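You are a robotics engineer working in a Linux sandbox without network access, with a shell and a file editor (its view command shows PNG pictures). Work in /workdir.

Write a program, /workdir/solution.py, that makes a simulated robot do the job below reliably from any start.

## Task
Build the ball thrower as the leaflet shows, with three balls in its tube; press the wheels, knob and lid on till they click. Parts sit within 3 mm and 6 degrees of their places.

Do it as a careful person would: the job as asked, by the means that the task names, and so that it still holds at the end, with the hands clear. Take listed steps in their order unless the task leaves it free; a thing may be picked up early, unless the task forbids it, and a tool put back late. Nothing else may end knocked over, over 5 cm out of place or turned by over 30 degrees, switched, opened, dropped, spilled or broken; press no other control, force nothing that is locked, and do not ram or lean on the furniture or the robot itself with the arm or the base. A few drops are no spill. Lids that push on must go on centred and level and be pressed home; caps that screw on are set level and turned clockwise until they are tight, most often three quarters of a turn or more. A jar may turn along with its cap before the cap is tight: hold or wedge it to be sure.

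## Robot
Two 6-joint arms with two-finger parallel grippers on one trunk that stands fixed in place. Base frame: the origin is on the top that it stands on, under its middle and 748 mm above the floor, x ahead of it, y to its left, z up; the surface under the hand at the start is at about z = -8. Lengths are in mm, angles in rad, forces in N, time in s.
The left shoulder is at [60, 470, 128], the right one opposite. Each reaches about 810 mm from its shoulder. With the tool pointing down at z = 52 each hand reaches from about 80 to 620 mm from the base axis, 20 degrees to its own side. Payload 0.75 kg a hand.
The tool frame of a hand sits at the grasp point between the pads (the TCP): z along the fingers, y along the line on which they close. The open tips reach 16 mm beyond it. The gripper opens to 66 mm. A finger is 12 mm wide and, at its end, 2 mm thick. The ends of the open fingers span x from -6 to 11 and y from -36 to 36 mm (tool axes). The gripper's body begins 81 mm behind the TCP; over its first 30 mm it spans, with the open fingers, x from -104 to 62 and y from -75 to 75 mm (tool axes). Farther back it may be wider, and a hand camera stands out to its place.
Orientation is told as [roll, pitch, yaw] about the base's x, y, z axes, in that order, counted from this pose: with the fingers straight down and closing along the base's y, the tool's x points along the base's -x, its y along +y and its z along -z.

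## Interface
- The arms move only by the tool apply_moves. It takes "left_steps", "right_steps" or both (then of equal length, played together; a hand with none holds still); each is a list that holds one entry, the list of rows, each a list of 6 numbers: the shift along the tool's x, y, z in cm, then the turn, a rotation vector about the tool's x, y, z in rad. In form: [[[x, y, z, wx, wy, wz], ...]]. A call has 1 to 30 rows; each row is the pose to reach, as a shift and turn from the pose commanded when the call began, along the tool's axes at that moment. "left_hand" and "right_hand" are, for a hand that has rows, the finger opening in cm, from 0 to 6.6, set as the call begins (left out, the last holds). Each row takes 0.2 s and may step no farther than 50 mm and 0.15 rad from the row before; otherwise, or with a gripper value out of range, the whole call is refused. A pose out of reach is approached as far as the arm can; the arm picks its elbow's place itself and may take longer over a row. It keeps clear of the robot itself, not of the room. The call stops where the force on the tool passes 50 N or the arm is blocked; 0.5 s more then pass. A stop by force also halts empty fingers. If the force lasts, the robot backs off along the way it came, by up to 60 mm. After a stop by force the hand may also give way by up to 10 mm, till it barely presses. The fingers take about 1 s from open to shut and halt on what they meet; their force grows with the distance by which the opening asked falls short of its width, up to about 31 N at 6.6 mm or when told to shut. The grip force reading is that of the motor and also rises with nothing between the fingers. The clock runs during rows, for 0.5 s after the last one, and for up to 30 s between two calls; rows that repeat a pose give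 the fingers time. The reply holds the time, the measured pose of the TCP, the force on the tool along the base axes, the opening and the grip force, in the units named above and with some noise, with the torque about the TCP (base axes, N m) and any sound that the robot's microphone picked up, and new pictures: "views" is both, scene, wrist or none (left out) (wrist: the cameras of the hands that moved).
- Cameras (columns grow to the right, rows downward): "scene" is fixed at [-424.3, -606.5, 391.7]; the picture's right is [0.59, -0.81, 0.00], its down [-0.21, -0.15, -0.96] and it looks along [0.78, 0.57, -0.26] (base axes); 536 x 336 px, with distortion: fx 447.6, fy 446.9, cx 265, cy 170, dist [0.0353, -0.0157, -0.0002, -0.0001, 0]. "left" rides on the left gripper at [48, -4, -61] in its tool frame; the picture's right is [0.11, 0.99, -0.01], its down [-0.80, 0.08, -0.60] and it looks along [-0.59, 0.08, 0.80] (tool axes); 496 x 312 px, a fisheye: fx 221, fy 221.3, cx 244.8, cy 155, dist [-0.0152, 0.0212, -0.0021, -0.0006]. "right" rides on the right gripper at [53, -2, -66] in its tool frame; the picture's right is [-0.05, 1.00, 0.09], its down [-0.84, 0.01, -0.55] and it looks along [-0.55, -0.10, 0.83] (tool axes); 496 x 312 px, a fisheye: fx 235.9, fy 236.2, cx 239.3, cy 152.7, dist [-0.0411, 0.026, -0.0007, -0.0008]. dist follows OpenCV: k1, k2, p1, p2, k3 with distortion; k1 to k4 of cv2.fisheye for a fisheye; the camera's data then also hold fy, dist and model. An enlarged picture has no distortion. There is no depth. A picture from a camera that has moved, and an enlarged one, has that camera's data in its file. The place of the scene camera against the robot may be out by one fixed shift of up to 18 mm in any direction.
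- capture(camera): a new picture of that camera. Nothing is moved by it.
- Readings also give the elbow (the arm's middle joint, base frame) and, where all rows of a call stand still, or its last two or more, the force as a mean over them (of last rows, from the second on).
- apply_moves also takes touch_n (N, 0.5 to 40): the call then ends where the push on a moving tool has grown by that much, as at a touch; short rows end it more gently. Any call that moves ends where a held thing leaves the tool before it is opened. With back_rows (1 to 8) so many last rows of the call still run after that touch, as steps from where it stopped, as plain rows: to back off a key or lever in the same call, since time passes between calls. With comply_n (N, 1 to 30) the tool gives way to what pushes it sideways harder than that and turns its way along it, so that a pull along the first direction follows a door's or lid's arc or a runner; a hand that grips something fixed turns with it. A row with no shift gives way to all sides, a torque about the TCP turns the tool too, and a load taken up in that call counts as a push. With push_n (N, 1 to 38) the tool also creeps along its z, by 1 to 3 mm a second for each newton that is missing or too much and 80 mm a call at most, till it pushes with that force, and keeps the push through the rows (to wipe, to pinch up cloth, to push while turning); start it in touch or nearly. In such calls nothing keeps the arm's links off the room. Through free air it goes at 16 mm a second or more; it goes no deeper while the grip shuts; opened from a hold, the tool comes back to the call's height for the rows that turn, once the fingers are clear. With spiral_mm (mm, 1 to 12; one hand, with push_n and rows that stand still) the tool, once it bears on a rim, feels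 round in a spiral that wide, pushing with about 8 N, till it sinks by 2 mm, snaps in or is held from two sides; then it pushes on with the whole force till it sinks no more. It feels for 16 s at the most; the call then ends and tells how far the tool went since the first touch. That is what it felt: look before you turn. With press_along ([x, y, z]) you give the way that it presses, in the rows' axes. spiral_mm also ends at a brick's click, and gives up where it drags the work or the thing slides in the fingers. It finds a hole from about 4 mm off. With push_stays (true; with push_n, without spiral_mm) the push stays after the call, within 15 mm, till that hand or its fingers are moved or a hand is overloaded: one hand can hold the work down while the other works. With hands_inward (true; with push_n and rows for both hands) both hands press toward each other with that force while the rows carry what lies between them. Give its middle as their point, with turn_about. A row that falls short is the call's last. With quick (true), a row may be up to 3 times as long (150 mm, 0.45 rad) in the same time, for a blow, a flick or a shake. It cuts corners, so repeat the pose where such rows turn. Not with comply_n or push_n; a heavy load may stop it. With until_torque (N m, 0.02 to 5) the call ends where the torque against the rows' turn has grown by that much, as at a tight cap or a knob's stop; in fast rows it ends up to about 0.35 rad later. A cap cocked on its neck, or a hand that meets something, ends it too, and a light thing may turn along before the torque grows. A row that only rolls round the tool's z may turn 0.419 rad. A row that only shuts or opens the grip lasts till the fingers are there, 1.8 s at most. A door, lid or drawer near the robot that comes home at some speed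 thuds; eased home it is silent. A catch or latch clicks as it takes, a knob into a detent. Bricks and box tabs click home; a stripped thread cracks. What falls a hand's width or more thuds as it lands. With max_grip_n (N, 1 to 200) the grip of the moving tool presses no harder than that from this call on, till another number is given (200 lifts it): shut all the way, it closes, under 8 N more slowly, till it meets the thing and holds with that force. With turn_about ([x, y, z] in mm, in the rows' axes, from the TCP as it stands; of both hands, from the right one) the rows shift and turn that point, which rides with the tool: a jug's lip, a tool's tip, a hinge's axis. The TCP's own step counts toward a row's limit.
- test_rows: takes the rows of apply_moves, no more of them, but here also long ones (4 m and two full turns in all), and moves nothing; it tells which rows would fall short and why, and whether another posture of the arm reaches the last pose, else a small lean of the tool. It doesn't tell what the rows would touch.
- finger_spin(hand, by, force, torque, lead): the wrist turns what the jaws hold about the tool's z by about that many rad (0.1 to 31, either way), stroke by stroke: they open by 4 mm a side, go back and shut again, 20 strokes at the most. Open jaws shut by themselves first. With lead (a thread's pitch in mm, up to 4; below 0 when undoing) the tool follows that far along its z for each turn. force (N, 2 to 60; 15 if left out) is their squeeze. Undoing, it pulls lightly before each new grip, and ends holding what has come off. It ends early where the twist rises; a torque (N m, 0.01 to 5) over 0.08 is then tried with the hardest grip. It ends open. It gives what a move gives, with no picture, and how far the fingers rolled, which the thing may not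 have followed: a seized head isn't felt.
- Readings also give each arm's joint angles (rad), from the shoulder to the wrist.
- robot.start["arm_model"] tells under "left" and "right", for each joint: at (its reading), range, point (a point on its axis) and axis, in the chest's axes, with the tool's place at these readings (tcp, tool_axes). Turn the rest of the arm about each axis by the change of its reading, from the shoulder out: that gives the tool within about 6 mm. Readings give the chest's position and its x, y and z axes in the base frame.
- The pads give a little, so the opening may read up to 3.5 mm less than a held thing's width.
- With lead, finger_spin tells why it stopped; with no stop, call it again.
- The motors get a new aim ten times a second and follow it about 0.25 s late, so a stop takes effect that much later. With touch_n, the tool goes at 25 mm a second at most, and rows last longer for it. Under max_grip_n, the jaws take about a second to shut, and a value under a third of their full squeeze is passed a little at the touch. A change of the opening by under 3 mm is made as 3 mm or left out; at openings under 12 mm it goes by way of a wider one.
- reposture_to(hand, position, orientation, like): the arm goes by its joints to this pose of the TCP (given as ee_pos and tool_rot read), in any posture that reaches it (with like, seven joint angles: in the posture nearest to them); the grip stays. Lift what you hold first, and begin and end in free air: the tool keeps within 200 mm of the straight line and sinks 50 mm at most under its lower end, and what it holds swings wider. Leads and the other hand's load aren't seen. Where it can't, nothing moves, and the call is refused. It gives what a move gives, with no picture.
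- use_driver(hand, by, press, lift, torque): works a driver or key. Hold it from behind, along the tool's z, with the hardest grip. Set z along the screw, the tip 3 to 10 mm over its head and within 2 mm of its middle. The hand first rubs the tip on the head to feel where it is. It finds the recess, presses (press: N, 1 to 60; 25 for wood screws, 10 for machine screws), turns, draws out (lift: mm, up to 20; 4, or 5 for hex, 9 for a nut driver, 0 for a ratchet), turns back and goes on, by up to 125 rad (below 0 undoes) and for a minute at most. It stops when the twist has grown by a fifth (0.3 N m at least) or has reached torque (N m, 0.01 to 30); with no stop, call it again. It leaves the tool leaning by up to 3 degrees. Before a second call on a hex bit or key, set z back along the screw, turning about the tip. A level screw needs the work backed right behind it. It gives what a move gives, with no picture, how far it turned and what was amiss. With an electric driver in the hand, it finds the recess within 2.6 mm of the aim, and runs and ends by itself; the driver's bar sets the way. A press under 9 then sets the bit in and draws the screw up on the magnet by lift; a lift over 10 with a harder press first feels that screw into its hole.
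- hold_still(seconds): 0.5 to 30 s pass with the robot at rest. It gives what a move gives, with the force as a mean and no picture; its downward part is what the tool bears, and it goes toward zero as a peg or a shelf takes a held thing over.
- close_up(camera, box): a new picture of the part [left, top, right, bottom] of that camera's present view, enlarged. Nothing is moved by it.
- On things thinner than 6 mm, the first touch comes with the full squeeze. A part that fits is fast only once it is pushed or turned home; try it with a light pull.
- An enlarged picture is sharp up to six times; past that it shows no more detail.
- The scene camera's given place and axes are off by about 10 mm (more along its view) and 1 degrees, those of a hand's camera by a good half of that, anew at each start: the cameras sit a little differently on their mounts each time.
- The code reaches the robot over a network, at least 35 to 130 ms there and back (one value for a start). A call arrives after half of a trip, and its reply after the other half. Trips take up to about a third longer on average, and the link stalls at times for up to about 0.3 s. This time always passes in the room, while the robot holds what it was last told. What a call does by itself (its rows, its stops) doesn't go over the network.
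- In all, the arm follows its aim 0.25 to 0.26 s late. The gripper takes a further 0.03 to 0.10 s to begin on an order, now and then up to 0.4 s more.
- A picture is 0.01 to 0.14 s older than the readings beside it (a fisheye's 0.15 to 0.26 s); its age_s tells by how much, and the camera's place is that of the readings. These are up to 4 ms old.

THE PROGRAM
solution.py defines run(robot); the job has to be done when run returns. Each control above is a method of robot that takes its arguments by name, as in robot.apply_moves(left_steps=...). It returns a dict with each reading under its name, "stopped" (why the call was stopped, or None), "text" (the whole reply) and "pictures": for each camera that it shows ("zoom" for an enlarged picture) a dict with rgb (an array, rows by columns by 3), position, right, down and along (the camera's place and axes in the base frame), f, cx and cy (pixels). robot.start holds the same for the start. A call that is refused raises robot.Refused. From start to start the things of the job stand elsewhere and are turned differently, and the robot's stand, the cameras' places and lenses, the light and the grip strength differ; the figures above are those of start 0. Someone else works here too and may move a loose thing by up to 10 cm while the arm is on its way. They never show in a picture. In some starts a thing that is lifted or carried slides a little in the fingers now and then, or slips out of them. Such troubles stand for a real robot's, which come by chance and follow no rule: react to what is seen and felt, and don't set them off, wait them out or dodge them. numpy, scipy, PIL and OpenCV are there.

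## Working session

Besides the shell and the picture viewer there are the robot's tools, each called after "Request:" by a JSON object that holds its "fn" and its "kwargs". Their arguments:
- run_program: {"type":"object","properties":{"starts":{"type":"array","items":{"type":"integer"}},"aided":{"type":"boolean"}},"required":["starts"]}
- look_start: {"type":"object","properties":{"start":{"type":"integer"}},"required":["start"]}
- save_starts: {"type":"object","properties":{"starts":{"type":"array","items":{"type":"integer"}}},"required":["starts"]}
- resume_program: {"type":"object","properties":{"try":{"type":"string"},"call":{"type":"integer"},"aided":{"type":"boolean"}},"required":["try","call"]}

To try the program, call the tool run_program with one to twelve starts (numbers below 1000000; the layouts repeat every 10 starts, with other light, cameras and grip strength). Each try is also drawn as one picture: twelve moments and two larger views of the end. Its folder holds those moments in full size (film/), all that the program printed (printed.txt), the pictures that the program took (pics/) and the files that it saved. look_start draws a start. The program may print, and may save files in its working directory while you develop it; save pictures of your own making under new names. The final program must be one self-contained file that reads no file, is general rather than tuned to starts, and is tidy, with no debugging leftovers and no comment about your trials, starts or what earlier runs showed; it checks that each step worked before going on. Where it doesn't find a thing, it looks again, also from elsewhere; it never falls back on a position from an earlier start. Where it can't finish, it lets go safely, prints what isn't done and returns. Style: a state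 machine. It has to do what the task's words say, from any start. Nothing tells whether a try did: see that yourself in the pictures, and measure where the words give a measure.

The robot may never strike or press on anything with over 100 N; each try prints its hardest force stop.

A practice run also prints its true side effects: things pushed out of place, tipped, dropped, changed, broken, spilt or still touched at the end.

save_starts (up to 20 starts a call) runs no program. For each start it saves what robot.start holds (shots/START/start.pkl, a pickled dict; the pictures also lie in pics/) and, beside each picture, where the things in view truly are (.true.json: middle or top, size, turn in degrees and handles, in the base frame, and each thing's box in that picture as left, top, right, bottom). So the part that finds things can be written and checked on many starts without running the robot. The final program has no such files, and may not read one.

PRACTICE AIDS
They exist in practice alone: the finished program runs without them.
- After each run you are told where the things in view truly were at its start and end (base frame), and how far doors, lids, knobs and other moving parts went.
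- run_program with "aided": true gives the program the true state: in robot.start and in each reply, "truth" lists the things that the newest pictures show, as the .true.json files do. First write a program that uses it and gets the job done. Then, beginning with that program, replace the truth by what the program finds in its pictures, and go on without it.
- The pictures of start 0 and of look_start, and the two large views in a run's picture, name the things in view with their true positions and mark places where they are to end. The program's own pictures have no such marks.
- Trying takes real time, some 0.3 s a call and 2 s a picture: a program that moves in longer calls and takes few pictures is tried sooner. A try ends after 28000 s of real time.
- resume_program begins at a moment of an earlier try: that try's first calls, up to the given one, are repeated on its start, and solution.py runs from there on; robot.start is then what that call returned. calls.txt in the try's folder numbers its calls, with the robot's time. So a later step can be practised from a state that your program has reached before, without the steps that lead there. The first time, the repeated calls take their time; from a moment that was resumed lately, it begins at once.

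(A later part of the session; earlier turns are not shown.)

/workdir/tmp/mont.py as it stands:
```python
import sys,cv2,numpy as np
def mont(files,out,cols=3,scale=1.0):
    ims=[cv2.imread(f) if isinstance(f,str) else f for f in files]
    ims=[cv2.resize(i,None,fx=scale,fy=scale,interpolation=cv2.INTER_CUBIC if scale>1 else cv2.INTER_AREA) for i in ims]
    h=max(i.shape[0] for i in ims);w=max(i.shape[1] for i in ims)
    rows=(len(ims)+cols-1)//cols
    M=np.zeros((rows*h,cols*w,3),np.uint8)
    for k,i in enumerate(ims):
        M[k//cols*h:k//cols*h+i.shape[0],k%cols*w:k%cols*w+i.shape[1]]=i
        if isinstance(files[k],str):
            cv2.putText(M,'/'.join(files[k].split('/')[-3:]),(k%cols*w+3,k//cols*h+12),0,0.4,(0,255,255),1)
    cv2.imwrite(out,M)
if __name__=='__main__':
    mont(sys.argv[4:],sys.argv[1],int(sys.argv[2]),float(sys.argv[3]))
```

View /workdir/tmp/scenes.png

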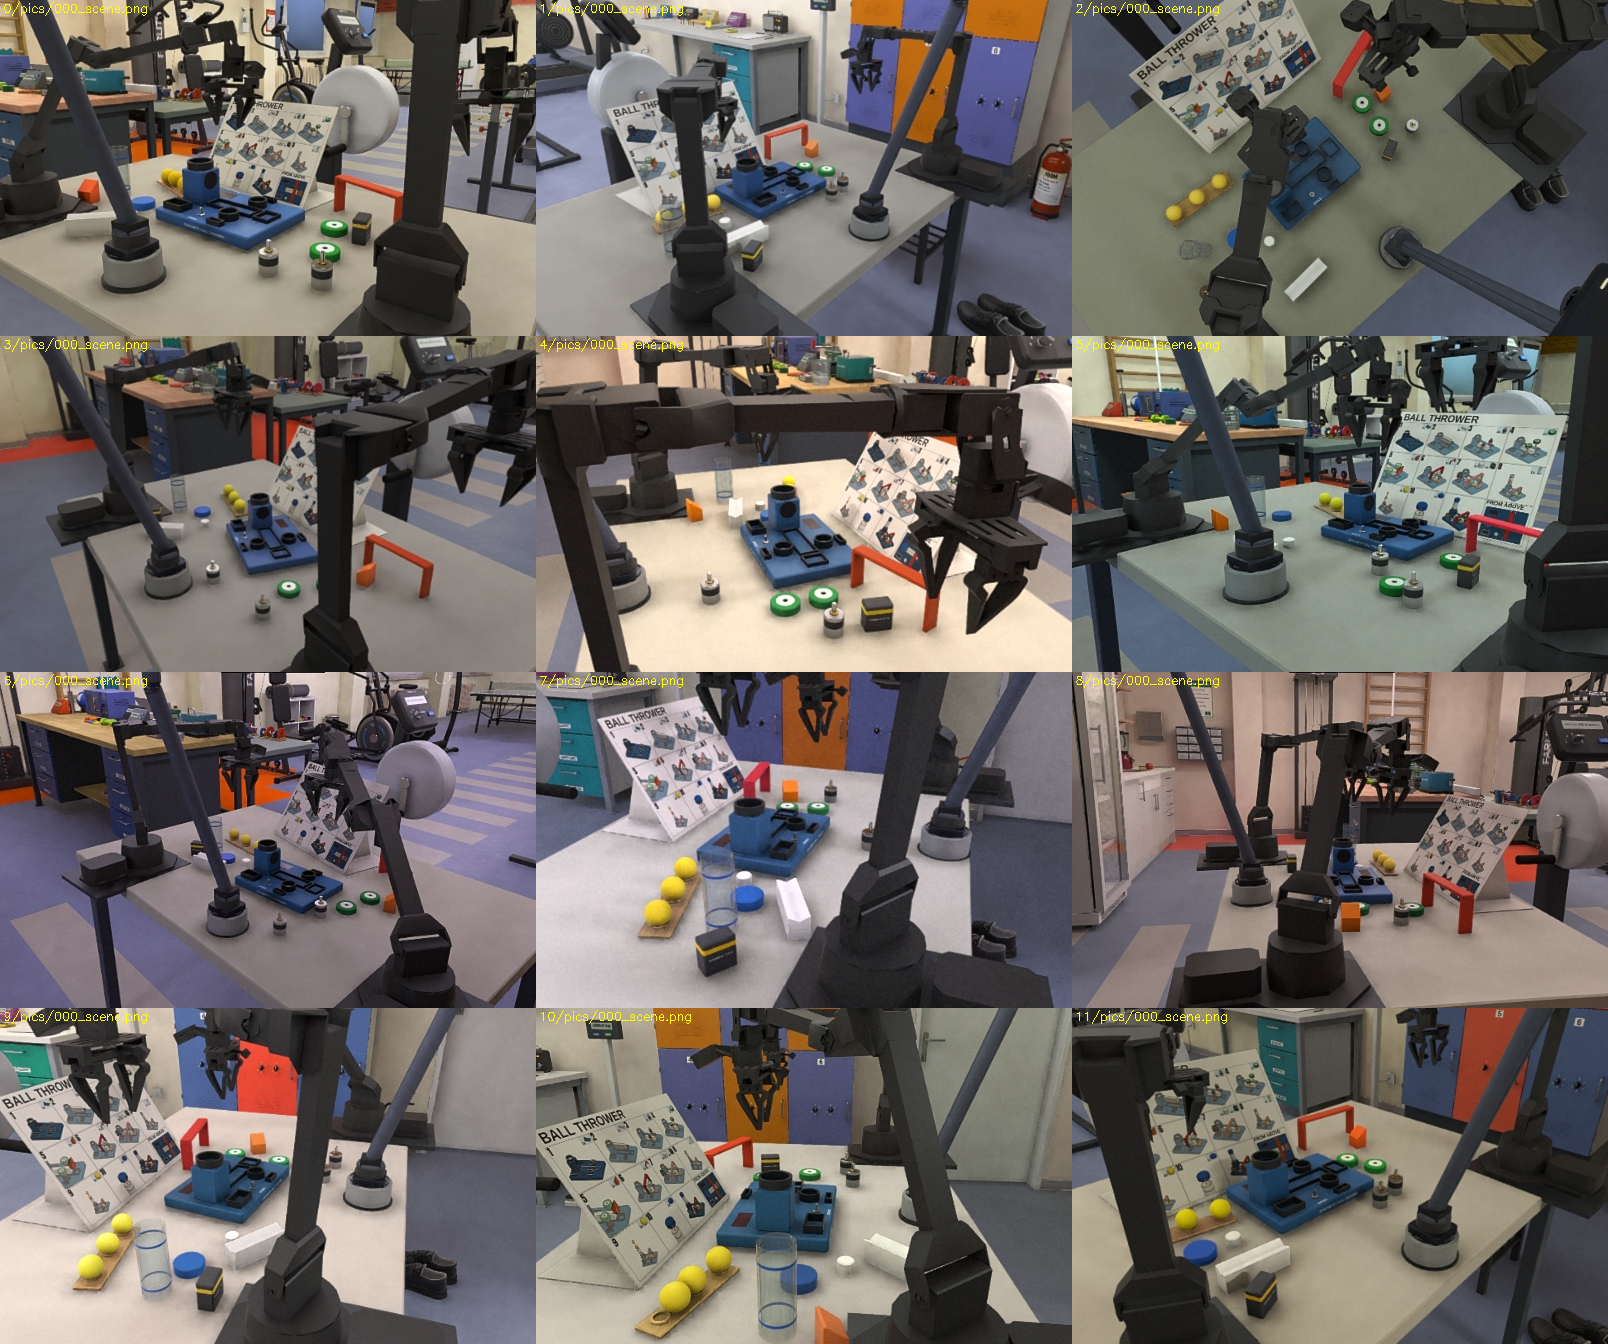

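View /workdir/tmp/lefts.png

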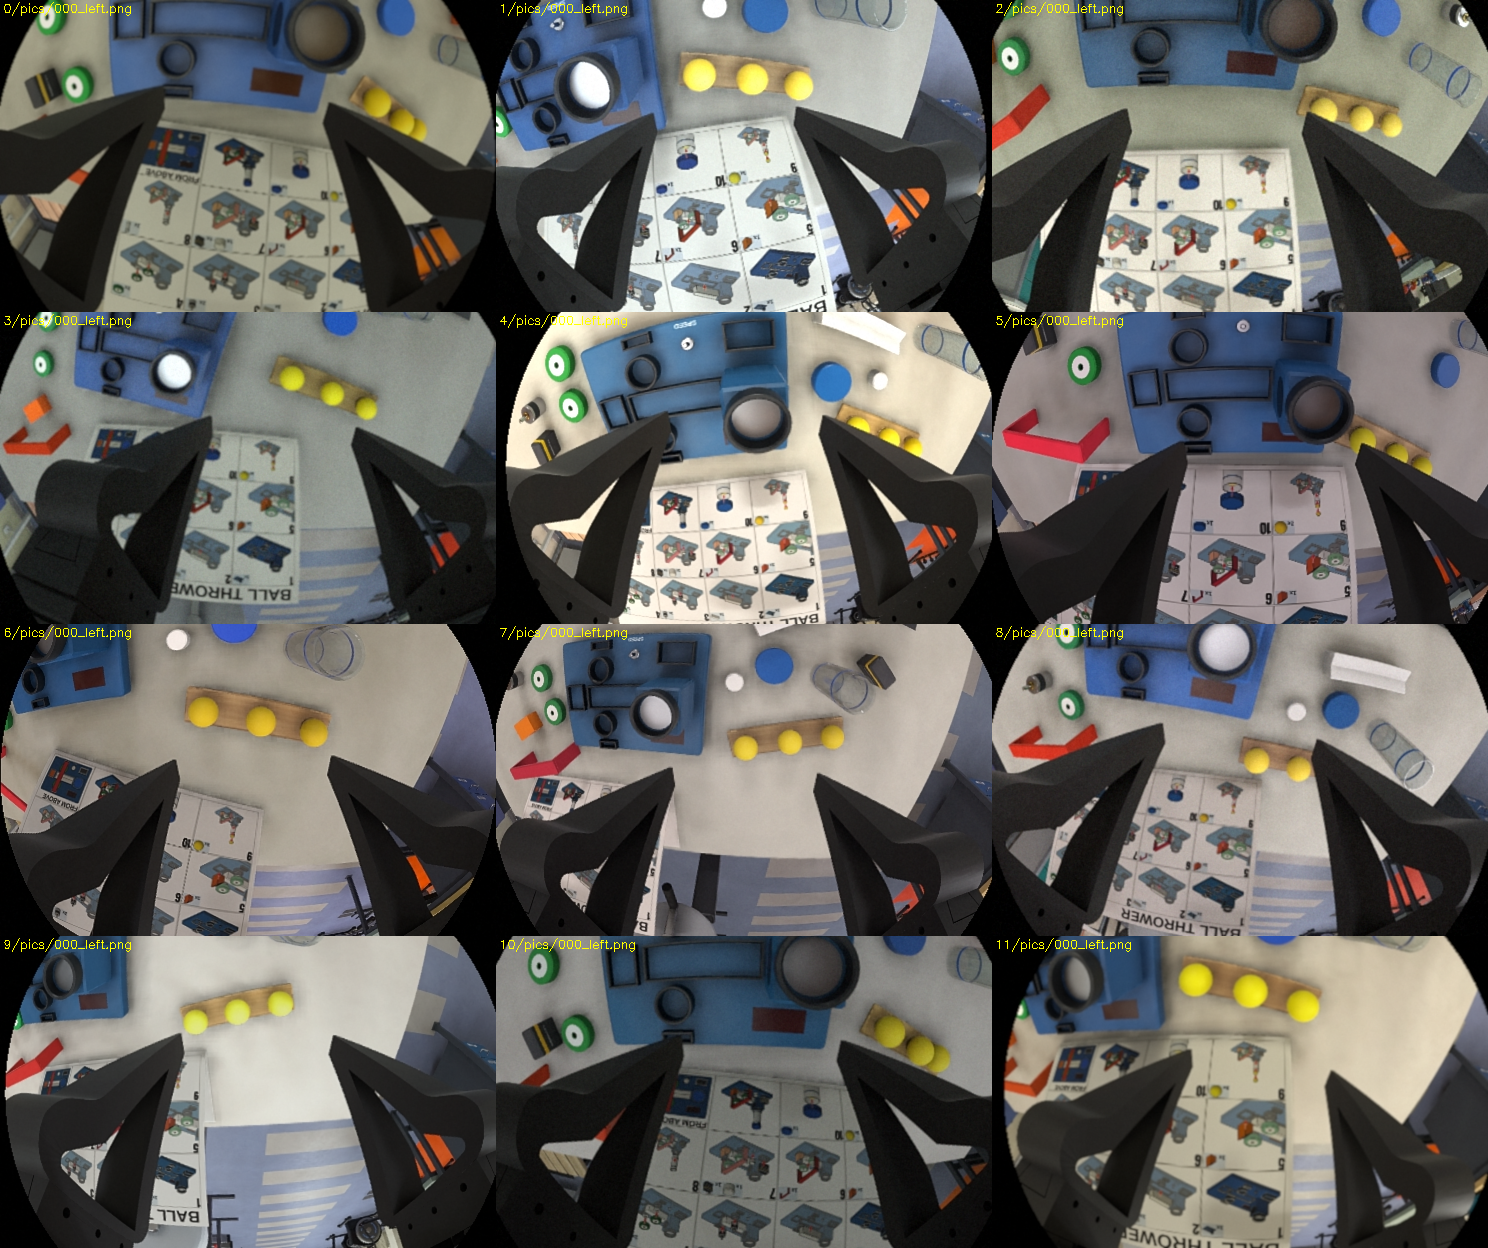

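```bash
cd /workdir; python3 -c "
import pickle,numpy as np
from scipy.spatial.transform import Rotation as Ro
np.set_printoptions(precision=3,suppress=True,linewidth=200)
R0=np.diag([-1,1,-1.])
for s in range(20):
    d=pickle.load(open(f'shots/{s}/start.pkl','rb'))
    for h in ['left','right']:
        p=d['pictures'][h]
        R=Ro.from_euler('xyz',d[h+'_tool_rot']).as_matrix()@R0
        print(s,h,R.T@(p['position']-d[h+'_ee_pos']),R.T@p['along'],R.T@p['right'],p['f'],p['cx'],p['cy'],p['rgb'].shape,p.get('model'),p.get('dist'))
    p=d['pictures']['scene'];print('   scene',p['f'],p['rgb'].shape,p.get('model'),d['chest position'],d['arm_model']['left']['point'][0],d['left_grip_width'])
"
```

```text
0 left [ 48.284  -3.933 -60.981] [-0.593  0.076  0.802] [ 0.112  0.994 -0.011] 221.0 244.8 155.0 (312, 496, 3) fisheye [-0.015  0.021 -0.002 -0.001]
0 right [ 52.254  -2.931 -65.467] [-0.546 -0.097  0.832] [-0.045  0.995  0.086] 235.9 239.3 152.7 (312, 496, 3) fisheye [-0.041  0.026 -0.001 -0.001]
   scene 447.6 (336, 536, 3) radial [0.2, -0.1, 127.8] [60.0, 470.0, -48.0] 66.0
1 left [ 48.005   0.521 -66.827] [-0.572  0.093  0.815] [ 0.011  0.994 -0.105] 216.6 241.4 152.2 (312, 496, 3) fisheye [-0.012  0.026 -0.001  0.001]
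1 right [ 50.929   6.028 -63.881] [-0.634 -0.017  0.773] [-0.01   1.     0.013] 227.0 246.7 157.5 (312, 496, 3) fisheye [-0.034  0.03  -0.002  0.   ]
   scene 447.8 (336, 536, 3) radial [0.0, -0.1, 128.0] [60.0, 470.0, -48.0] 66.0
2 left [ 54.513   2.268 -66.987] [-0.635  0.094  0.766] [ 0.067  0.996 -0.066] 240.3 244.8 159.4 (312, 496, 3) fisheye [-0.013  0.023 -0.003 -0.001]
2 right [ 52.273  -2.996 -62.601] [-0.52  -0.082  0.85 ] [-0.14  0.99  0.01] 229.0 260.5 156.1 (312, 496, 3) fisheye [-0.016  0.041 -0.004 -0.001]
   scene 406.8 (336, 536, 3) radial [0.1, 0.1, 128.0] [60.0, 470.0, -48.0] 66.0
3 left [ 43.752  -6.103 -64.187] [-0.595  0.015  0.804] [0.057 0.998 0.023] 239.7 258.1 156.3 (312, 496, 3) fisheye [-0.033  0.028  0.001 -0.001]
3 right [ 51.912   7.47  -65.895] [-0.526 -0.087  0.846] [-0.085  0.995  0.05 ] 238.6 258.4 161.4 (312, 496, 3) fisheye [-0.038  0.021 -0.002 -0.001]
   scene 404.4 (336, 536, 3) radial [0.1, 0.0, 127.9] [60.0, 470.0, -48.0] 66.1
4 left [ 47.925   1.945 -65.058] [-0.617  0.064  0.785] [ 0.059  0.998 -0.035] 222.9 257.9 155.0 (312, 496, 3) fisheye [-0.034  0.026 -0.003  0.   ]
4 right [ 43.783   7.295 -63.716] [-0.573  0.011  0.82 ] [-0.075  0.995 -0.066] 247.4 248.2 158.1 (312, 496, 3) fisheye [-0.037  0.024  0.    -0.001]
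   scene 461.4 (336, 536, 3) radial [0.1, 0.0, 127.9] [60.0, 470.0, -48.0] 66.1
5 left [ 51.358  -7.208 -67.596] [-0.607  0.014  0.795] [ 0.008  1.    -0.012] 236.3 261.0 157.6 (312, 496, 3) fisheye [-0.033  0.023 -0.001  0.   ]
5 right [ 50.918   0.533 -61.702] [-0.545 -0.093  0.833] [-0.143  0.99   0.017] 243.0 251.4 164.7 (312, 496, 3) fisheye [-0.027  0.033 -0.002 -0.001]
   scene 443.4 (336, 536, 3) radial [-0.1, 0.0, 127.9] [60.0, 470.0, -48.0] 65.9
6 left [ 53.915  -5.145 -64.989] [-0.54   0.028  0.841] [-0.015  0.999 -0.043] 218.9 248.1 149.7 (312, 496, 3) fisheye [-0.037  0.036  0.     0.   ]
6 right [ 53.823  -4.301 -64.758] [-0.524 -0.074  0.848] [-0.09   0.995  0.031] 219.5 243.2 158.1 (312, 496, 3) fisheye [-0.02   0.036 -0.002 -0.001]
   scene 452.3 (336, 536, 3) radial [-0.0, -0.0, 128.0] [60.0, 470.0, -48.0] 66.0
7 left [ 51.25   -2.836 -62.818] [-0.513  0.033  0.858] [ 0.053  0.999 -0.007] 232.6 254.1 156.4 (312, 496, 3) fisheye [-0.03   0.026 -0.001 -0.   ]
7 right [ 46.972   4.863 -66.072] [-0.6   -0.095  0.794] [-0.064  0.995  0.071] 216.2 235.9 163.6 (312, 496, 3) fisheye [ 0.008  0.029 -0.003 -0.001]
   scene 461.4 (336, 536, 3) radial [0.1, 0.2, 127.9] [60.0, 470.0, -48.0] 66.0
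8 left [ 50.002  -0.179 -66.958] [-0.629  0.008  0.777] [0.086 0.995 0.059] 215.7 248.7 156.6 (312, 496, 3) fisheye [-0.005  0.044 -0.004  0.   ]
8 right [ 47.987  -0.569 -65.069] [-0.636  0.009  0.772] [-0.095  0.991 -0.089] 214.6 252.1 148.8 (312, 496, 3) fisheye [ 0.007  0.025  0.    -0.   ]
   scene 447.8 (336, 536, 3) radial [0.1, -0.1, 128.0] [60.0, 470.0, -48.0] 65.9
9 left [ 46.253  -5.447 -63.489] [-0.637  0.061  0.768] [ 0.024  0.998 -0.06 ] 225.0 256.7 156.8 (312, 496, 3) fisheye [-0.016  0.014 -0.001 -0.   ]
9 right [ 49.128   7.126 -62.066] [-0.517 -0.048  0.855] [-0.01   0.999  0.05 ] 238.7 245.5 156.9 (312, 496, 3) fisheye [-0.041  0.03   0.001  0.   ]
   scene 439.0 (336, 536, 3) radial [-0.1, 0.2, 127.9] [60.0, 470.0, -48.0] 65.9
10 left [ 52.083  -1.536 -65.862] [-0.574 -0.016  0.819] [0.008 1.    0.025] 237.6 248.0 151.5 (312, 496, 3) fisheye [ 0.002  0.025  0.001 -0.001]
10 right [ 50.093   2.868 -65.862] [-0.511  0.018  0.86 ] [-0.098  0.992 -0.078] 224.7 242.7 156.1 (312, 496, 3) fisheye [-0.016  0.025  0.    -0.   ]
   scene 425.3 (336, 536, 3) radial [0.1, 0.0, 127.8] [60.0, 470.0, -48.0] 66.0
11 left [ 52.109   1.648 -64.367] [-0.646  0.006  0.763] [0.107 0.991 0.082] 217.2 260.0 157.6 (312, 496, 3) fisheye [-0.022  0.036 -0.003 -0.001]
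11 right [ 43.89    7.8   -63.292] [-0.602 -0.068  0.796] [-0.157  0.987 -0.034] 238.0 233.1 160.1 (312, 496, 3) fisheye [-0.011  0.028 -0.002 -0.001]
   scene 443.6 (336, 536, 3) radial [-0.1, -0.1, 128.1] [60.0, 470.0, -48.0] 66.0
12 left [ 49.613   0.067 -64.964] [-0.508  0.068  0.859] [ 0.091  0.996 -0.025] 232.4 262.6 155.0 (312, 496, 3) fisheye [-0.034  0.048 -0.002 -0.001]
12 right [ 43.816   3.006 -64.013] [-0.556 -0.044  0.83 ] [-0.108  0.994 -0.019] 239.8 240.8 156.6 (312, 496, 3) fisheye [-0.059  0.031 -0.004 -0.001]
   scene 447.8 (336, 536, 3) radial [0.2, 0.0, 128.0] [60.0, 470.0, -48.0] 65.9
13 left [ 45.951  -4.857 -64.152] [-0.637  0.026  0.77 ] [0.131 0.989 0.075] 243.3 233.1 157.4 (312, 496, 3) fisheye [-0.037  0.029  0.    -0.001]
13 right [ 46.758   6.93  -61.958] [-0.529 -0.01   0.848] [-0.117  0.991 -0.061] 219.6 234.1 154.5 (312, 496, 3) fisheye [-0.041  0.044 -0.004 -0.   ]
   scene 390.9 (336, 536, 3) radial [0.1, 0.0, 128.0] [60.0, 470.0, -48.0] 65.9
14 left [ 50.764   1.476 -68.833] [-0.582  0.096  0.808] [ 0.093  0.994 -0.05 ] 219.3 251.4 164.3 (312, 496, 3) fisheye [ 0.006  0.021 -0.003  0.   ]
14 right [ 46.368   3.753 -61.672] [-0.626 -0.1    0.773] [-0.096  0.994  0.051] 241.5 255.9 146.8 (312, 496, 3) fisheye [-0.022  0.022  0.001 -0.   ]
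   scene 439.0 (336, 536, 3) radial [0.1, -0.3, 128.1] [60.0, 470.0, -48.0] 65.9
15 left [ 50.137   0.019 -63.806] [-0.511  0.039  0.859] [0.119 0.993 0.026] 245.1 257.1 149.9 (312, 496, 3) fisheye [-0.048  0.025  0.    -0.001]
15 right [ 50.636  -3.64  -65.808] [-0.631 -0.064  0.773] [-0.026  0.998  0.062] 237.3 257.1 151.5 (312, 496, 3) fisheye [-0.017  0.024 -0.001 -0.001]
   scene 452.3 (336, 536, 3) radial [-0.1, 0.1, 127.9] [60.0, 470.0, -48.0] 65.9
16 left [ 49.99   -0.584 -63.21 ] [-0.544 -0.019  0.839] [-0.056  0.998 -0.014] 256.6 257.4 153.5 (312, 496, 3) fisheye [-0.069  0.021  0.001 -0.001]
16 right [ 44.991  -3.251 -64.954] [-0.608  0.015  0.794] [ 0.022  1.    -0.002] 223.4 241.9 165.4 (312, 496, 3) fisheye [-0.017  0.018 -0.004 -0.001]
   scene 456.8 (336, 536, 3) radial [0.2, -0.1, 127.8] [60.0, 470.0, -48.0] 65.9
17 left [ 50.488   0.289 -65.399] [-0.58   0.068  0.811] [ 0.086  0.996 -0.023] 214.7 252.9 154.9 (312, 496, 3) fisheye [ 0.002  0.033  0.    -0.001]
17 right [ 48.656   1.745 -62.501] [-0.626 -0.099  0.774] [-0.17   0.985 -0.012] 248.1 248.0 153.3 (312, 496, 3) fisheye [-0.039  0.018  0.001  0.   ]
   scene 461.4 (336, 536, 3) radial [-0.0, -0.1, 127.9] [60.0, 470.0, -48.0] 66.1
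18 left [ 52.333   2.002 -68.759] [-0.556  0.032  0.831] [0.132 0.99  0.051] 245.6 237.4 156.8 (312, 496, 3) fisheye [-0.047  0.04   0.    -0.001]
18 right [ 43.475   1.556 -64.435] [-0.629  0.023  0.777] [0.053 0.999 0.014] 217.0 237.3 149.9 (312, 496, 3) fisheye [-0.009  0.03  -0.002 -0.001]
   scene 466.0 (336, 536, 3) radial [0.1, -0.0, 128.0] [60.0, 470.0, -48.0] 66.1
19 left [ 51.436   2.764 -62.866] [-0.633  0.006  0.774] [0.067 0.997 0.047] 238.4 254.9 150.9 (312, 496, 3) fisheye [-0.004  0.03  -0.001 -0.   ]
19 right [ 48.553   5.203 -67.241] [-0.643  0.     0.766] [-0.104  0.991 -0.088] 236.5 233.9 157.7 (312, 496, 3) fisheye [-0.01   0.031 -0.002 -0.001]
   scene 443.4 (336, 536, 3) radial [-0.3, 0.1, 127.9] [60.0, 470.0, -48.0] 66.0
```

```bash
cd /workdir; cat > solution.py <<'E'
import numpy as np, cv2, pickle
from scipy.spatial.transform import Rotation as Ro
R0=np.diag([-1,1,-1.])
def rot(rpy): return Ro.from_euler('xyz',rpy).as_matrix()@R0
class Arm:
    def __init__(s,robot,h):
        s.r=robot;s.h=h;s.p=np.array(robot.start[h+'_ee_pos']);s.R=rot(robot.start[h+'_tool_rot'])
    def go(s,p,rpy,hold=1,**k):
        p=np.array(p,float);R=rot(rpy)
        d=s.R.T@(p-s.p);w=Ro.from_matrix(s.R.T@R).as_rotvec()
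        n=int(max(1,np.ceil(np.linalg.norm(d)/35),np.ceil(np.linalg.norm(w)/.14)))
        rows=[list(np.r_[d/10,w]*min(1,(i+1)/n)) for i in range(n+hold)]
        r=s.r.apply_moves(**{s.h+'_steps':[rows]},**k)
        s.p=p;s.R=R
        print('go',s.h,p,rpy);print(r['text'])
        return r
LOG=[]
def save(name,r):
    for c,p in r['pictures'].items():
        cv2.imwrite(f'{name}_{c}.png',p['rgb'][:,:,::-1])
    LOG.append((name,r))
def run(robot):
    print([a for a in dir(robot) if not a.startswith('_')])
    L=Arm(robot,'left');Rr=Arm(robot,'right')
    r=L.go([330,120,250],[0,-0.3,0]);
    r=robot.capture(camera='left');save('a',r);print(r['text'],r.keys())
    print(r.get('truth'))
    for i,b in enumerate([[130,30,360,250],[130,30,250,130],[240,30,360,130],[130,110,250,210],[240,110,360,210]]):
        r=robot.close_up(camera='left',box=b);save(f'b{i}',r)
        print(r['text'],{k:(v if k!='rgb' else v.shape) for k,v in r['pictures']['zoom'].items()})
    r=L.go([300,43,220],[0,0.45,0]);
    r=robot.capture(camera='left');save('c',r)
    for i,b in enumerate([[100,0,400,240],[120,20,260,160],[230,20,370,160]]):
        r=robot.close_up(camera='left',box=b);save(f'd{i}',r)
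    pickle.dump(LOG,open('log.pkl','wb'))
E
```

```text
(no output)
```

Request:
{"fn": "run_program", "kwargs": {"starts": [0], "aided": true}}

```text
start 0: the program ran to its end; ended at 5 s after 12 calls; force stops 0; side effects: none; picture: runs/002_start0/film.png
truly, at the start (base frame, mm): thrower base middle [305.0, 43.0, 60.0], turned -91.0 degrees; white ball chute middle [82.0, 229.0, 13.0], turned -42.0 degrees; wheel motor middle [155.0, -180.0, 24.0], turned -113.0 degrees; wheel motor middle [172.0, -280.0, 24.0], turned -99.0 degrees; orange ramp middle [189.0, 434.0, 21.0], turned 17.0 degrees; red wheel guard middle [493.0, -216.0, 39.0], turned -19.0 degrees; battery pack middle [387.0, -252.0, 20.0], turned -168.0 degrees; clear feed tube middle [263.0, 400.0, 62.0], turned -96.0 degrees; yellow practice ball middle [414.0, 379.0, 22.0], turned 27.0 degrees; yellow practice ball middle [405.0, 338.0, 24.0], turned 119.0 degrees; yellow practice ball middle [382.0, 274.0, 24.0], turned -115.0 degrees; green throwing wheel middle [273.0, -229.0, 2.0], turned -109.0 degrees; green throwing wheel middle [392.0, -186.0, 2.0], turned -106.0 degrees; white speed knob middle [171.0, 237.0, 3.0], turned -53.0 degrees; blue tube lid middle [247.0, 286.0, 2.0], turned -75.0 degrees; leaflet middle [563.0, 123.0, 117.0], turned -96.0 degrees
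truly, at the end (base frame, mm): thrower base middle [305.0, 43.0, 60.0], turned -91.0 degrees; white ball chute middle [82.0, 229.0, 13.0], turned -42.0 degrees; wheel motor middle [155.0, -180.0, 24.0], turned -113.0 degrees; wheel motor middle [172.0, -280.0, 24.0], turned -99.0 degrees; orange ramp middle [189.0, 434.0, 21.0], turned 17.0 degrees; red wheel guard middle [493.0, -216.0, 39.0], turned -19.0 degrees; battery pack middle [387.0, -252.0, 20.0], turned -168.0 degrees; clear feed tube middle [263.0, 400.0, 62.0], turned -96.0 degrees; yellow practice ball middle [414.0, 379.0, 22.0], turned 27.0 degrees; yellow practice ball middle [405.0, 338.0, 24.0], turned 119.0 degrees; yellow practice ball middle [382.0, 274.0, 24.0], turned -115.0 degrees; green throwing wheel middle [273.0, -229.0, 2.0], turned -109.0 degrees; green throwing wheel middle [392.0, -186.0, 2.0], turned -106.0 degrees; white speed knob middle [171.0, 237.0, 3.0], turned -53.0 degrees; blue tube lid middle [247.0, 286.0, 2.0], turned -75.0 degrees; leaflet middle [563.0, 123.0, 117.0], turned -96.0 degrees
63.0, 123.0, 117.0], 'size': [395.0, 181.0, 249.0], 'yaw': -96.0, 'tilt': 0, 'foot_top_z': [-8.0, 242.0]}, {'name': 'ball holder', 'centre': [405.0, 338.0, -1.0], 'size': [189.0, 47.0, 13.0], 'yaw': -110.0, 'tilt': 0, 'foot_top_z': [-8.0, 5.0]}]
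1.71 times; it has an f, cx and cy of its own {'position': array([266.9, 114.3, 290. ]), 'right': array([-0.1133,  0.9935, -0.0094]), 'down': array([0.5912, 0.075 , 0.8031]), 'along': array([ 0.7985,  0.0855, -0.5959]), 'f': 377.7, 'cx': 247.3, 'cy': 286.0, 'age_s': 0.181, 'rgb': (496, 496, 3)}
3.29 times; it has an f, cx and cy of its own {'position': array([266.9, 114.3, 290. ]), 'right': array([-0.1133,  0.9935, -0.0094]), 'down': array([0.5912, 0.075 , 0.8031]), 'along': array([ 0.7985,  0.0855, -0.5959]), 'f': 728.0, 'cx': 476.7, 'cy': 548.5, 'age_s': 0.19, 'rgb': (496, 496, 3)}
3.29 times; it has an f, cx and cy of its own {'position': array([266.9, 114.3, 290. ]), 'right': array([-0.1133,  0.9935, -0.0094]), 'down': array([0.5912, 0.075 , 0.8031]), 'along': array([ 0.7985,  0.0855, -0.5959]), 'f': 726.8, 'cx': 17.7, 'cy': 548.2, 'age_s': 0.176, 'rgb': (496, 496, 3)}
3.67 times; it has an f, cx and cy of its own {'position': array([266.9, 114.3, 290. ]), 'right': array([-0.1133,  0.9935, -0.0094]), 'down': array([0.5912, 0.075 , 0.8031]), 'along': array([ 0.7985,  0.0855, -0.5959]), 'f': 810.3, 'cx': 476.4, 'cy': 226.3, 'age_s': 0.186, 'rgb': (496, 496, 3)}
3.66 times; it has an f, cx and cy of its own {'position': array([266.9, 114.3, 290. ]), 'right': array([-0.1133,  0.9935, -0.0094]), 'down': array([0.5912, 0.075 , 0.8031]), 'along': array([ 0.7985,  0.0855, -0.5959]), 'f': 809.6, 'cx': 17.9, 'cy': 226.3, 'age_s': 0.205, 'rgb': (496, 496, 3)}
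go left [300.  43. 220.] [0, 0.45, 0]
t: 4.1
left_ee_pos: [299.9, 42.9, 222.4]
left_tool_rot: [-0.009, 0.444, -0.008]
left_force: [-3.1, 3.7, -1.9]
left_ft_torque: [-0.06, -0.06, 0.05]
left_grip_width: 66.0
left_grasp_force: 0.0
left_joint angles: [0.918, 0.798, 0.0, 0.405, 0.429, 2.171, 1.115]
left_elbow: [216.1, 266.1, 294.8]
right_ee_pos: [395.2, -469.2, 219.9]
right_tool_rot: [0.0, 0.016, 0.0]
right_force: [0.3, -0.5, 1.0]
right_ft_torque: [-0.05, 0.09, 0.01]
right_grip_width: 66.0
right_grasp_force: 0.1
right_joint angles: [0.002, -0.07, 0.0, 1.679, 0.0, 1.548, 0.002]
right_elbow: [99.1, -470.1, 431.0]
left joints allow a turn about the tool's z of: [4.189, -1.92]
chest position: [0.2, -0.1, 127.8]
chest axes: [[1.0, 0.0, 0.0], [0.0, 1.0, 0.0], [0.0, 0.0, 1.0]]
```

```bash
cd /workdir; ls -R runs/002_start0; cat runs/002_start0/calls.txt; cut -c1-600 runs/002_start0/printed.txt | head -40; cd runs/002_start0; python3 ../../tmp/mont.py ../../tmp/m.png 3 1 a_left.png b?_zoom.png c_left.png d?_zoom.png
```

```text
runs/002_start0:
a_left.png
b0_zoom.png
b1_zoom.png
b2_zoom.png
b3_zoom.png
b4_zoom.png
c_left.png
calls.txt
d0_zoom.png
d1_zoom.png
d2_zoom.png
film
film.png
log.pkl
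pics
printed.txt
solution.py

runs/002_start0/film:
00_0s.png
01_0s.png
02_0s.png
03_0s.png
04_0s.png
05_0s.png
06_5s.png
07_5s.png
08_5s.png
09_5s.png
10_5s.png
11_5s.png

runs/002_start0/pics:
000_left.json
000_left.png
000_right.json
000_right.png
000_scene.json
000_scene.png
002_left.json
002_left.png
003_zoom.json
003_zoom.png
004_zoom.json
004_zoom.png
005_zoom.json
005_zoom.png
006_zoom.json
006_zoom.png
007_zoom.json
007_zoom.png
009_left.json
009_left.png
010_zoom.json
010_zoom.png
011_zoom.json
011_zoom.png
012_zoom.json
012_zoom.png
1 1.4 s apply_moves
2 1.5 s capture
3 1.6 s close_up
4 1.7 s close_up
5 1.8 s close_up
6 1.9 s close_up
7 2.0 s close_up
8 4.1 s apply_moves
9 4.2 s capture
10 4.3 s close_up
11 4.4 s close_up
12 4.5 s close_up
['Refused', 'start']
go left [330. 120. 250.] [0, -0.3, 0]
t: 1.4
left_ee_pos: [330.4, 118.7, 245.4]
left_tool_rot: [0.012, -0.292, 0.0]
left_force: [2.1, -3.2, 1.3]
left_ft_torque: [0.0, 0.06, 0.02]
left_grip_width: 66.0
left_grasp_force: 0.1
left_joint angles: [1.028, 0.187, 0.0, 1.302, -0.255, 1.513, 1.026]
left_elbow: [119.0, 372.1, 412.2]
right_ee_pos: [395.2, -469.1, 219.9]
right_tool_rot: [0.0, 0.016, 0.0]
right_force: [-0.1, 0.9, 0.5]
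right_ft_torque: [-0.06, 0.06, 0.0]
right_grip_width: 66.0
right_grasp_force: 0.1
right_joint angles: [0.003, -0.07, 0.0, 1.679, 0.0, 1.548, 0.002]
right_elbow: [99.1, -470.1, 431.0]
left joints allow a turn about the tool's z of: [4.014, -1.92]
chest position: [0.2, -0.1, 127.8]
chest axes: [[1.0, 0.0, 0.0], [0.0, 1.0, 0.0], [0.0, 0.0, 1.0]]
taken dict_keys(['stopped', 'text', 'taken', 'truth', 'pictures'])
[{'name': 'thrower base', 'centre': [305.0, 43.0, 60.0], 'size': [288.0, 214.0, 135.0], 'yaw': -91.0, 'tilt': 0, 'foot_top_z': [-8.0, 127.0]}, {'name': 'white ball chute', 'centre': [82.0, 229.0, 13.0], 'size': [128.0, 36.0, 42.0], 'yaw': -42.0, 'tilt': 0, 'foot_top_z': [-8.0, 34.0]}, {'name': 'wheel motor', 'centre': [155.0, -180.0, 24.0], 'size': [36.0, 36.0, 64.0], 'yaw': -113.0, 'tilt': 0, 'foot_top_z': [-8.0, 56.0]}, {'name': 'wheel motor', 'centre': [172.0, -280.0, 24.0], 'size': [36.0, 36.0, 64.0], 'yaw': -99.0, 'tilt': 0, 'foot_top_z': [-8.0, 56.0]}, {'name': 'orange ramp', 'centre': [
1.71 times; it has an f, cx and cy of its own {'position': array([266.9, 114.3, 290. ]), 'right': array([-0.1133,  0.9935, -0.0094]), 'down': array([0.5912, 0.075 , 0.8031]), 'along': array([ 0.7985,  0.0855, -0.5959]), 'f': 377.7, 'cx': 247.3, 'cy': 286.0, 'age_s': 0.181, 'rgb': (496, 496, 3)}
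3.29 times; it has an f, cx and cy of its own {'position': array([266.9, 114.3, 290. ]), 'right': array([-0.1133,  0.9935, -0.0094]), 'down': array([0.5912, 0.075 , 0.8031]), 'along': array([ 0.7985,  0.0855, -0.5959]), 'f': 728.0, 'cx': 476.7, 'cy': 548.5, 'age_s': 0.19, 'rgb': (496, 496, 3)}
3.29 times; it has an f, cx and cy of its own {'position': array([266.9, 114.3, 290. ]), 'right': array([-0.1133,  0.9935, -0.0094]), 'down': array([0.5912, 0.075 , 0.8031]), 'along': array([ 0.7985,  0.0855, -0.5959]), 'f': 726.8, 'cx': 17.7, 'cy': 548.2, 'age_s': 0.176, 'rgb': (496, 496, 3)}
3.67 times; it has an f, cx and cy of its own {'position': array([266.9, 114.3, 290. ]), 'right': array([-0.1133,  0.9935, -0.0094]), 'down': array([0.5912, 0.075 , 0.8031]), 'along': array([ 0.7985,  0.0855, -0.5959]), 'f': 810.3, 'cx': 476.4, 'cy': 226.3, 'age_s': 0.186, 'rgb': (496, 496, 3)}
3.66 times; it has an f, cx and cy of its own {'position': array([266.9, 114.3, 290. ]), 'right': array([-0.1133,  0.9935, -0.0094]), 'down': array([0.5912, 0.075 , 0.8031]), 'along': array([ 0.7985,  0.0855, -0.5959]), 'f': 809.6, 'cx': 17.9, 'cy': 226.3, 'age_s': 0.205, 'rgb': (496, 496, 3)}
go left [300.  43. 220.] [0, 0.45, 0]
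t: 4.1
left_ee_pos: [299.9, 42.9, 222.4]
left_tool_rot: [-0.009, 0.444, -0.008]
left_force: [-3.1, 3.7, -1.9]
left_ft_torque: [-0.06, -0.06, 0.05]
left_grip_width: 66.0
left_grasp_force: 0.0
left_joint angles: [0.918, 0.798, 0.0, 0.405, 0.429, 2.171, 1.115]
left_elbow: [216.1, 266.1, 294.8]
right_ee_pos: [395.2, -469.2, 219.9]
```

View /workdir/tmp/m.png

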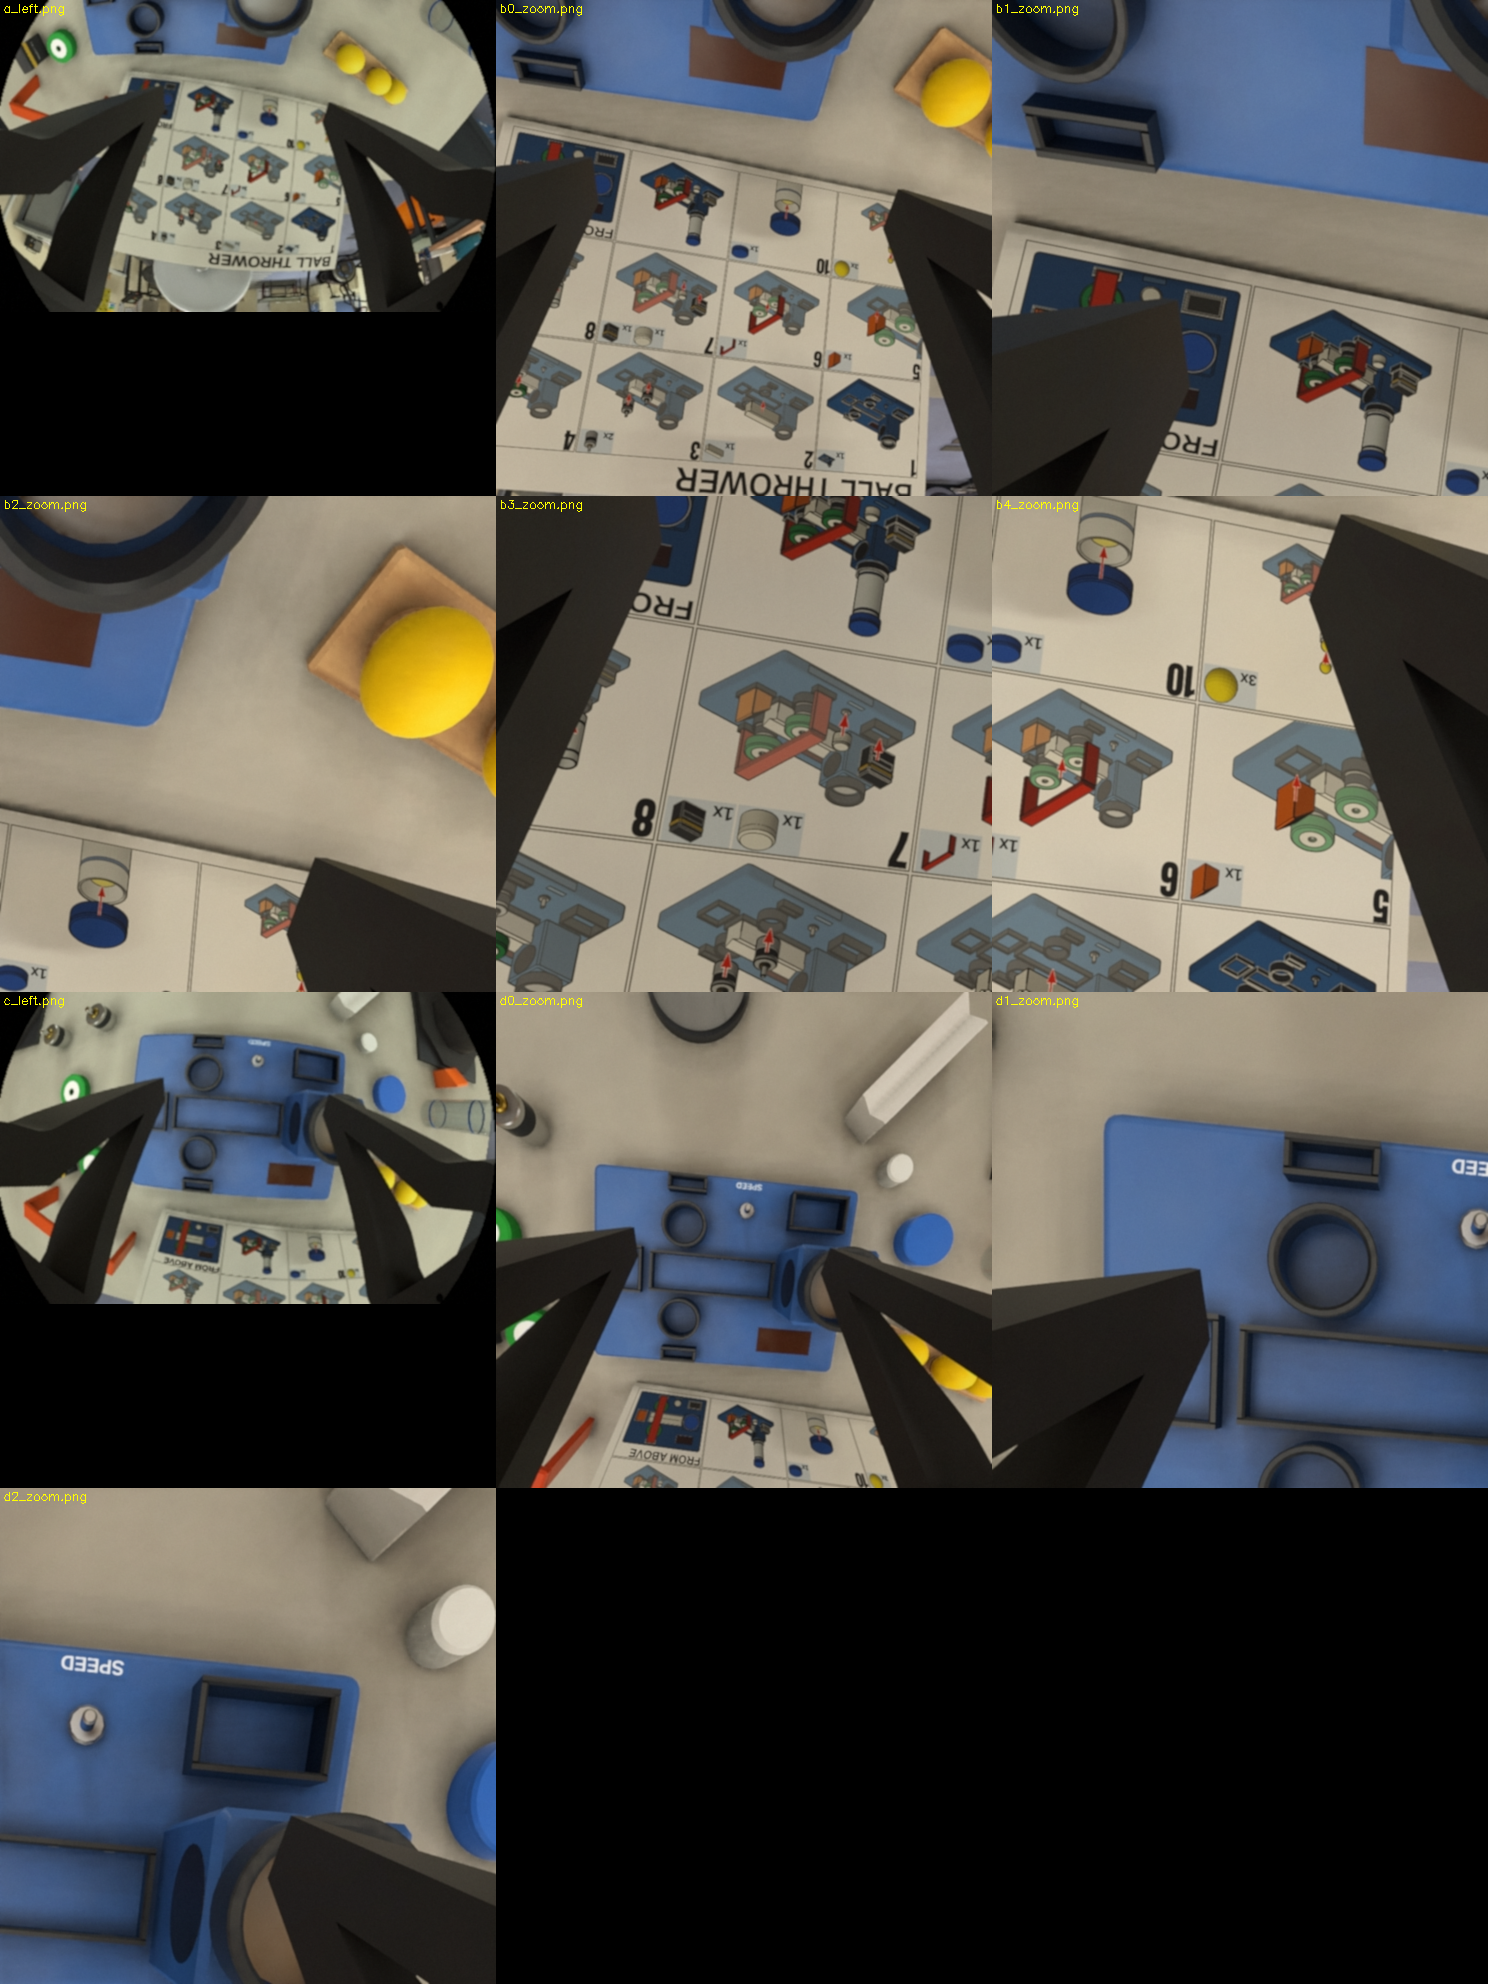

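```bash
cd /workdir; cat > tmp/plib.py <<'E'
import numpy as np, cv2, pickle
from scipy.spatial.transform import Rotation as Ro
np.set_printoptions(precision=3,suppress=True,linewidth=200)
R0=np.diag([-1,1,-1.])
def rot(rpy): return Ro.from_euler('xyz',rpy).as_matrix()@R0
def proj(p,X):
    X=np.atleast_2d(X)
    C=(X-p['position'])@np.array([p['right'],p['down'],p['along']]).T
    if p.get('model')=='fisheye':
        r=np.hypot(C[:,0],C[:,1]);th=np.arctan2(r,C[:,2]);k=p['dist']
        td=th*(1+k[0]*th**2+k[1]*th**4+k[2]*th**6+k[3]*th**8)
        xy=C[:,:2]*(td/np.maximum(r,1e-9))[:,None]
    else:
        xy=C[:,:2]/C[:,2:]
        if p.get('model')=='radial':
            k=p['dist'];r2=(xy**2).sum(1)[:,None];xy=xy*(1+k[0]*r2+k[1]*r2*r2)
    return xy*[p['f'],p.get('fy',p['f'])]+[p['cx'],p['cy']]
LOG=[]
class Arm:
    def __init__(s,robot,h):
        s.r=robot;s.h=h;s.p=np.array(robot.start[h+'_ee_pos']);s.R=rot(robot.start[h+'_tool_rot'])
        s.last=robot.start
        p=robot.start['pictures'][h];s.cam={k:v for k,v in p.items() if k!='rgb'}
        s.cp=s.R.T@(p['position']-s.p);s.cR=s.R.T@np.array([p['right'],p['down'],p['along']]).T
    def meas(s): return np.array(s.last[s.h+'_ee_pos']),rot(s.last[s.h+'_tool_rot'])
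    def camnow(s):
        p,R=s.meas();c=dict(s.cam);c['position']=p+R@s.cp;c['right'],c['down'],c['along']=(R@s.cR).T;return c
    def go(s,p,rpy,hold=1,step=35,**k):
        p=np.array(p,float);R=rot(rpy)
        d=s.R.T@(p-s.p);w=Ro.from_matrix(s.R.T@R).as_rotvec()
        n=int(max(1,np.ceil(np.linalg.norm(d)/step),np.ceil(np.linalg.norm(w)/.14)))
        rows=[list(np.r_[d/10,w]*min(1,(i+1)/n)) for i in range(n+hold)]
        r=s.r.apply_moves(**{s.h+'_steps':[rows]},**k)
        s.p=p;s.R=R;s.last=r
        print('go',s.h,p,np.array(rpy),'err',np.array(r[s.h+'_ee_pos'])-p,np.array(r[s.h+'_tool_rot'])-rpy,'F',r[s.h+'_force'],r['stopped'])
        return r
    def shot(s,name):
        r=s.r.capture(camera=s.h);save(name,r,s.last);return r
    def zoom(s,name,X,rad):
        c=s.camnow();u=proj(c,np.array(X,float))[0];h=rad*c['f']/np.linalg.norm(X-c['position'])
        b=[int(max(0,u[0]-h)),int(max(0,u[1]-h)),int(min(496,u[0]+h)),int(min(312,u[1]+h))]
        try:
            r=s.r.close_up(camera=s.h,box=b);save(name,r,s.last);z=r['pictures']['zoom'];print(name,b,r['text'][:10],z['f'],z['cx'],z['cy'],z['along'],c['along'])
        except s.r.Refused as e: print(name,b,e)
def save(name,r,last=None):
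    for c,p in r['pictures'].items():
        cv2.imwrite(f'{name}.png',p['rgb'][:,:,::-1])
    LOG.append((name,r,{k:v for k,v in (last or {}).items() if k!='pictures'}))
E
cat tmp/plib.py - > solution.py <<'E'
def run(robot):
    L=Arm(robot,'left');Rr=Arm(robot,'right')
    a=np.radians(-96);ex=np.array([np.cos(a),np.sin(a),0]);ey=np.array([-np.sin(a),np.cos(a),0])
    c=np.array([563,123,117.]);up=ey*0.56+np.array([0,0,.83])
    for col in range(4):
        o=c+ex*(col-1.5)*96
        q=o-ey*220;q[2]=235
        L.go(q,[0,-0.55,-0.1],hold=2);L.shot(f'a{col}')
        for row in range(3):
            L.zoom(f'p{row*4+col:02d}',o+up*(70-row*86),55)
    pickle.dump(LOG,open('log.pkl','wb'))
E
```

```text
(no output)
```

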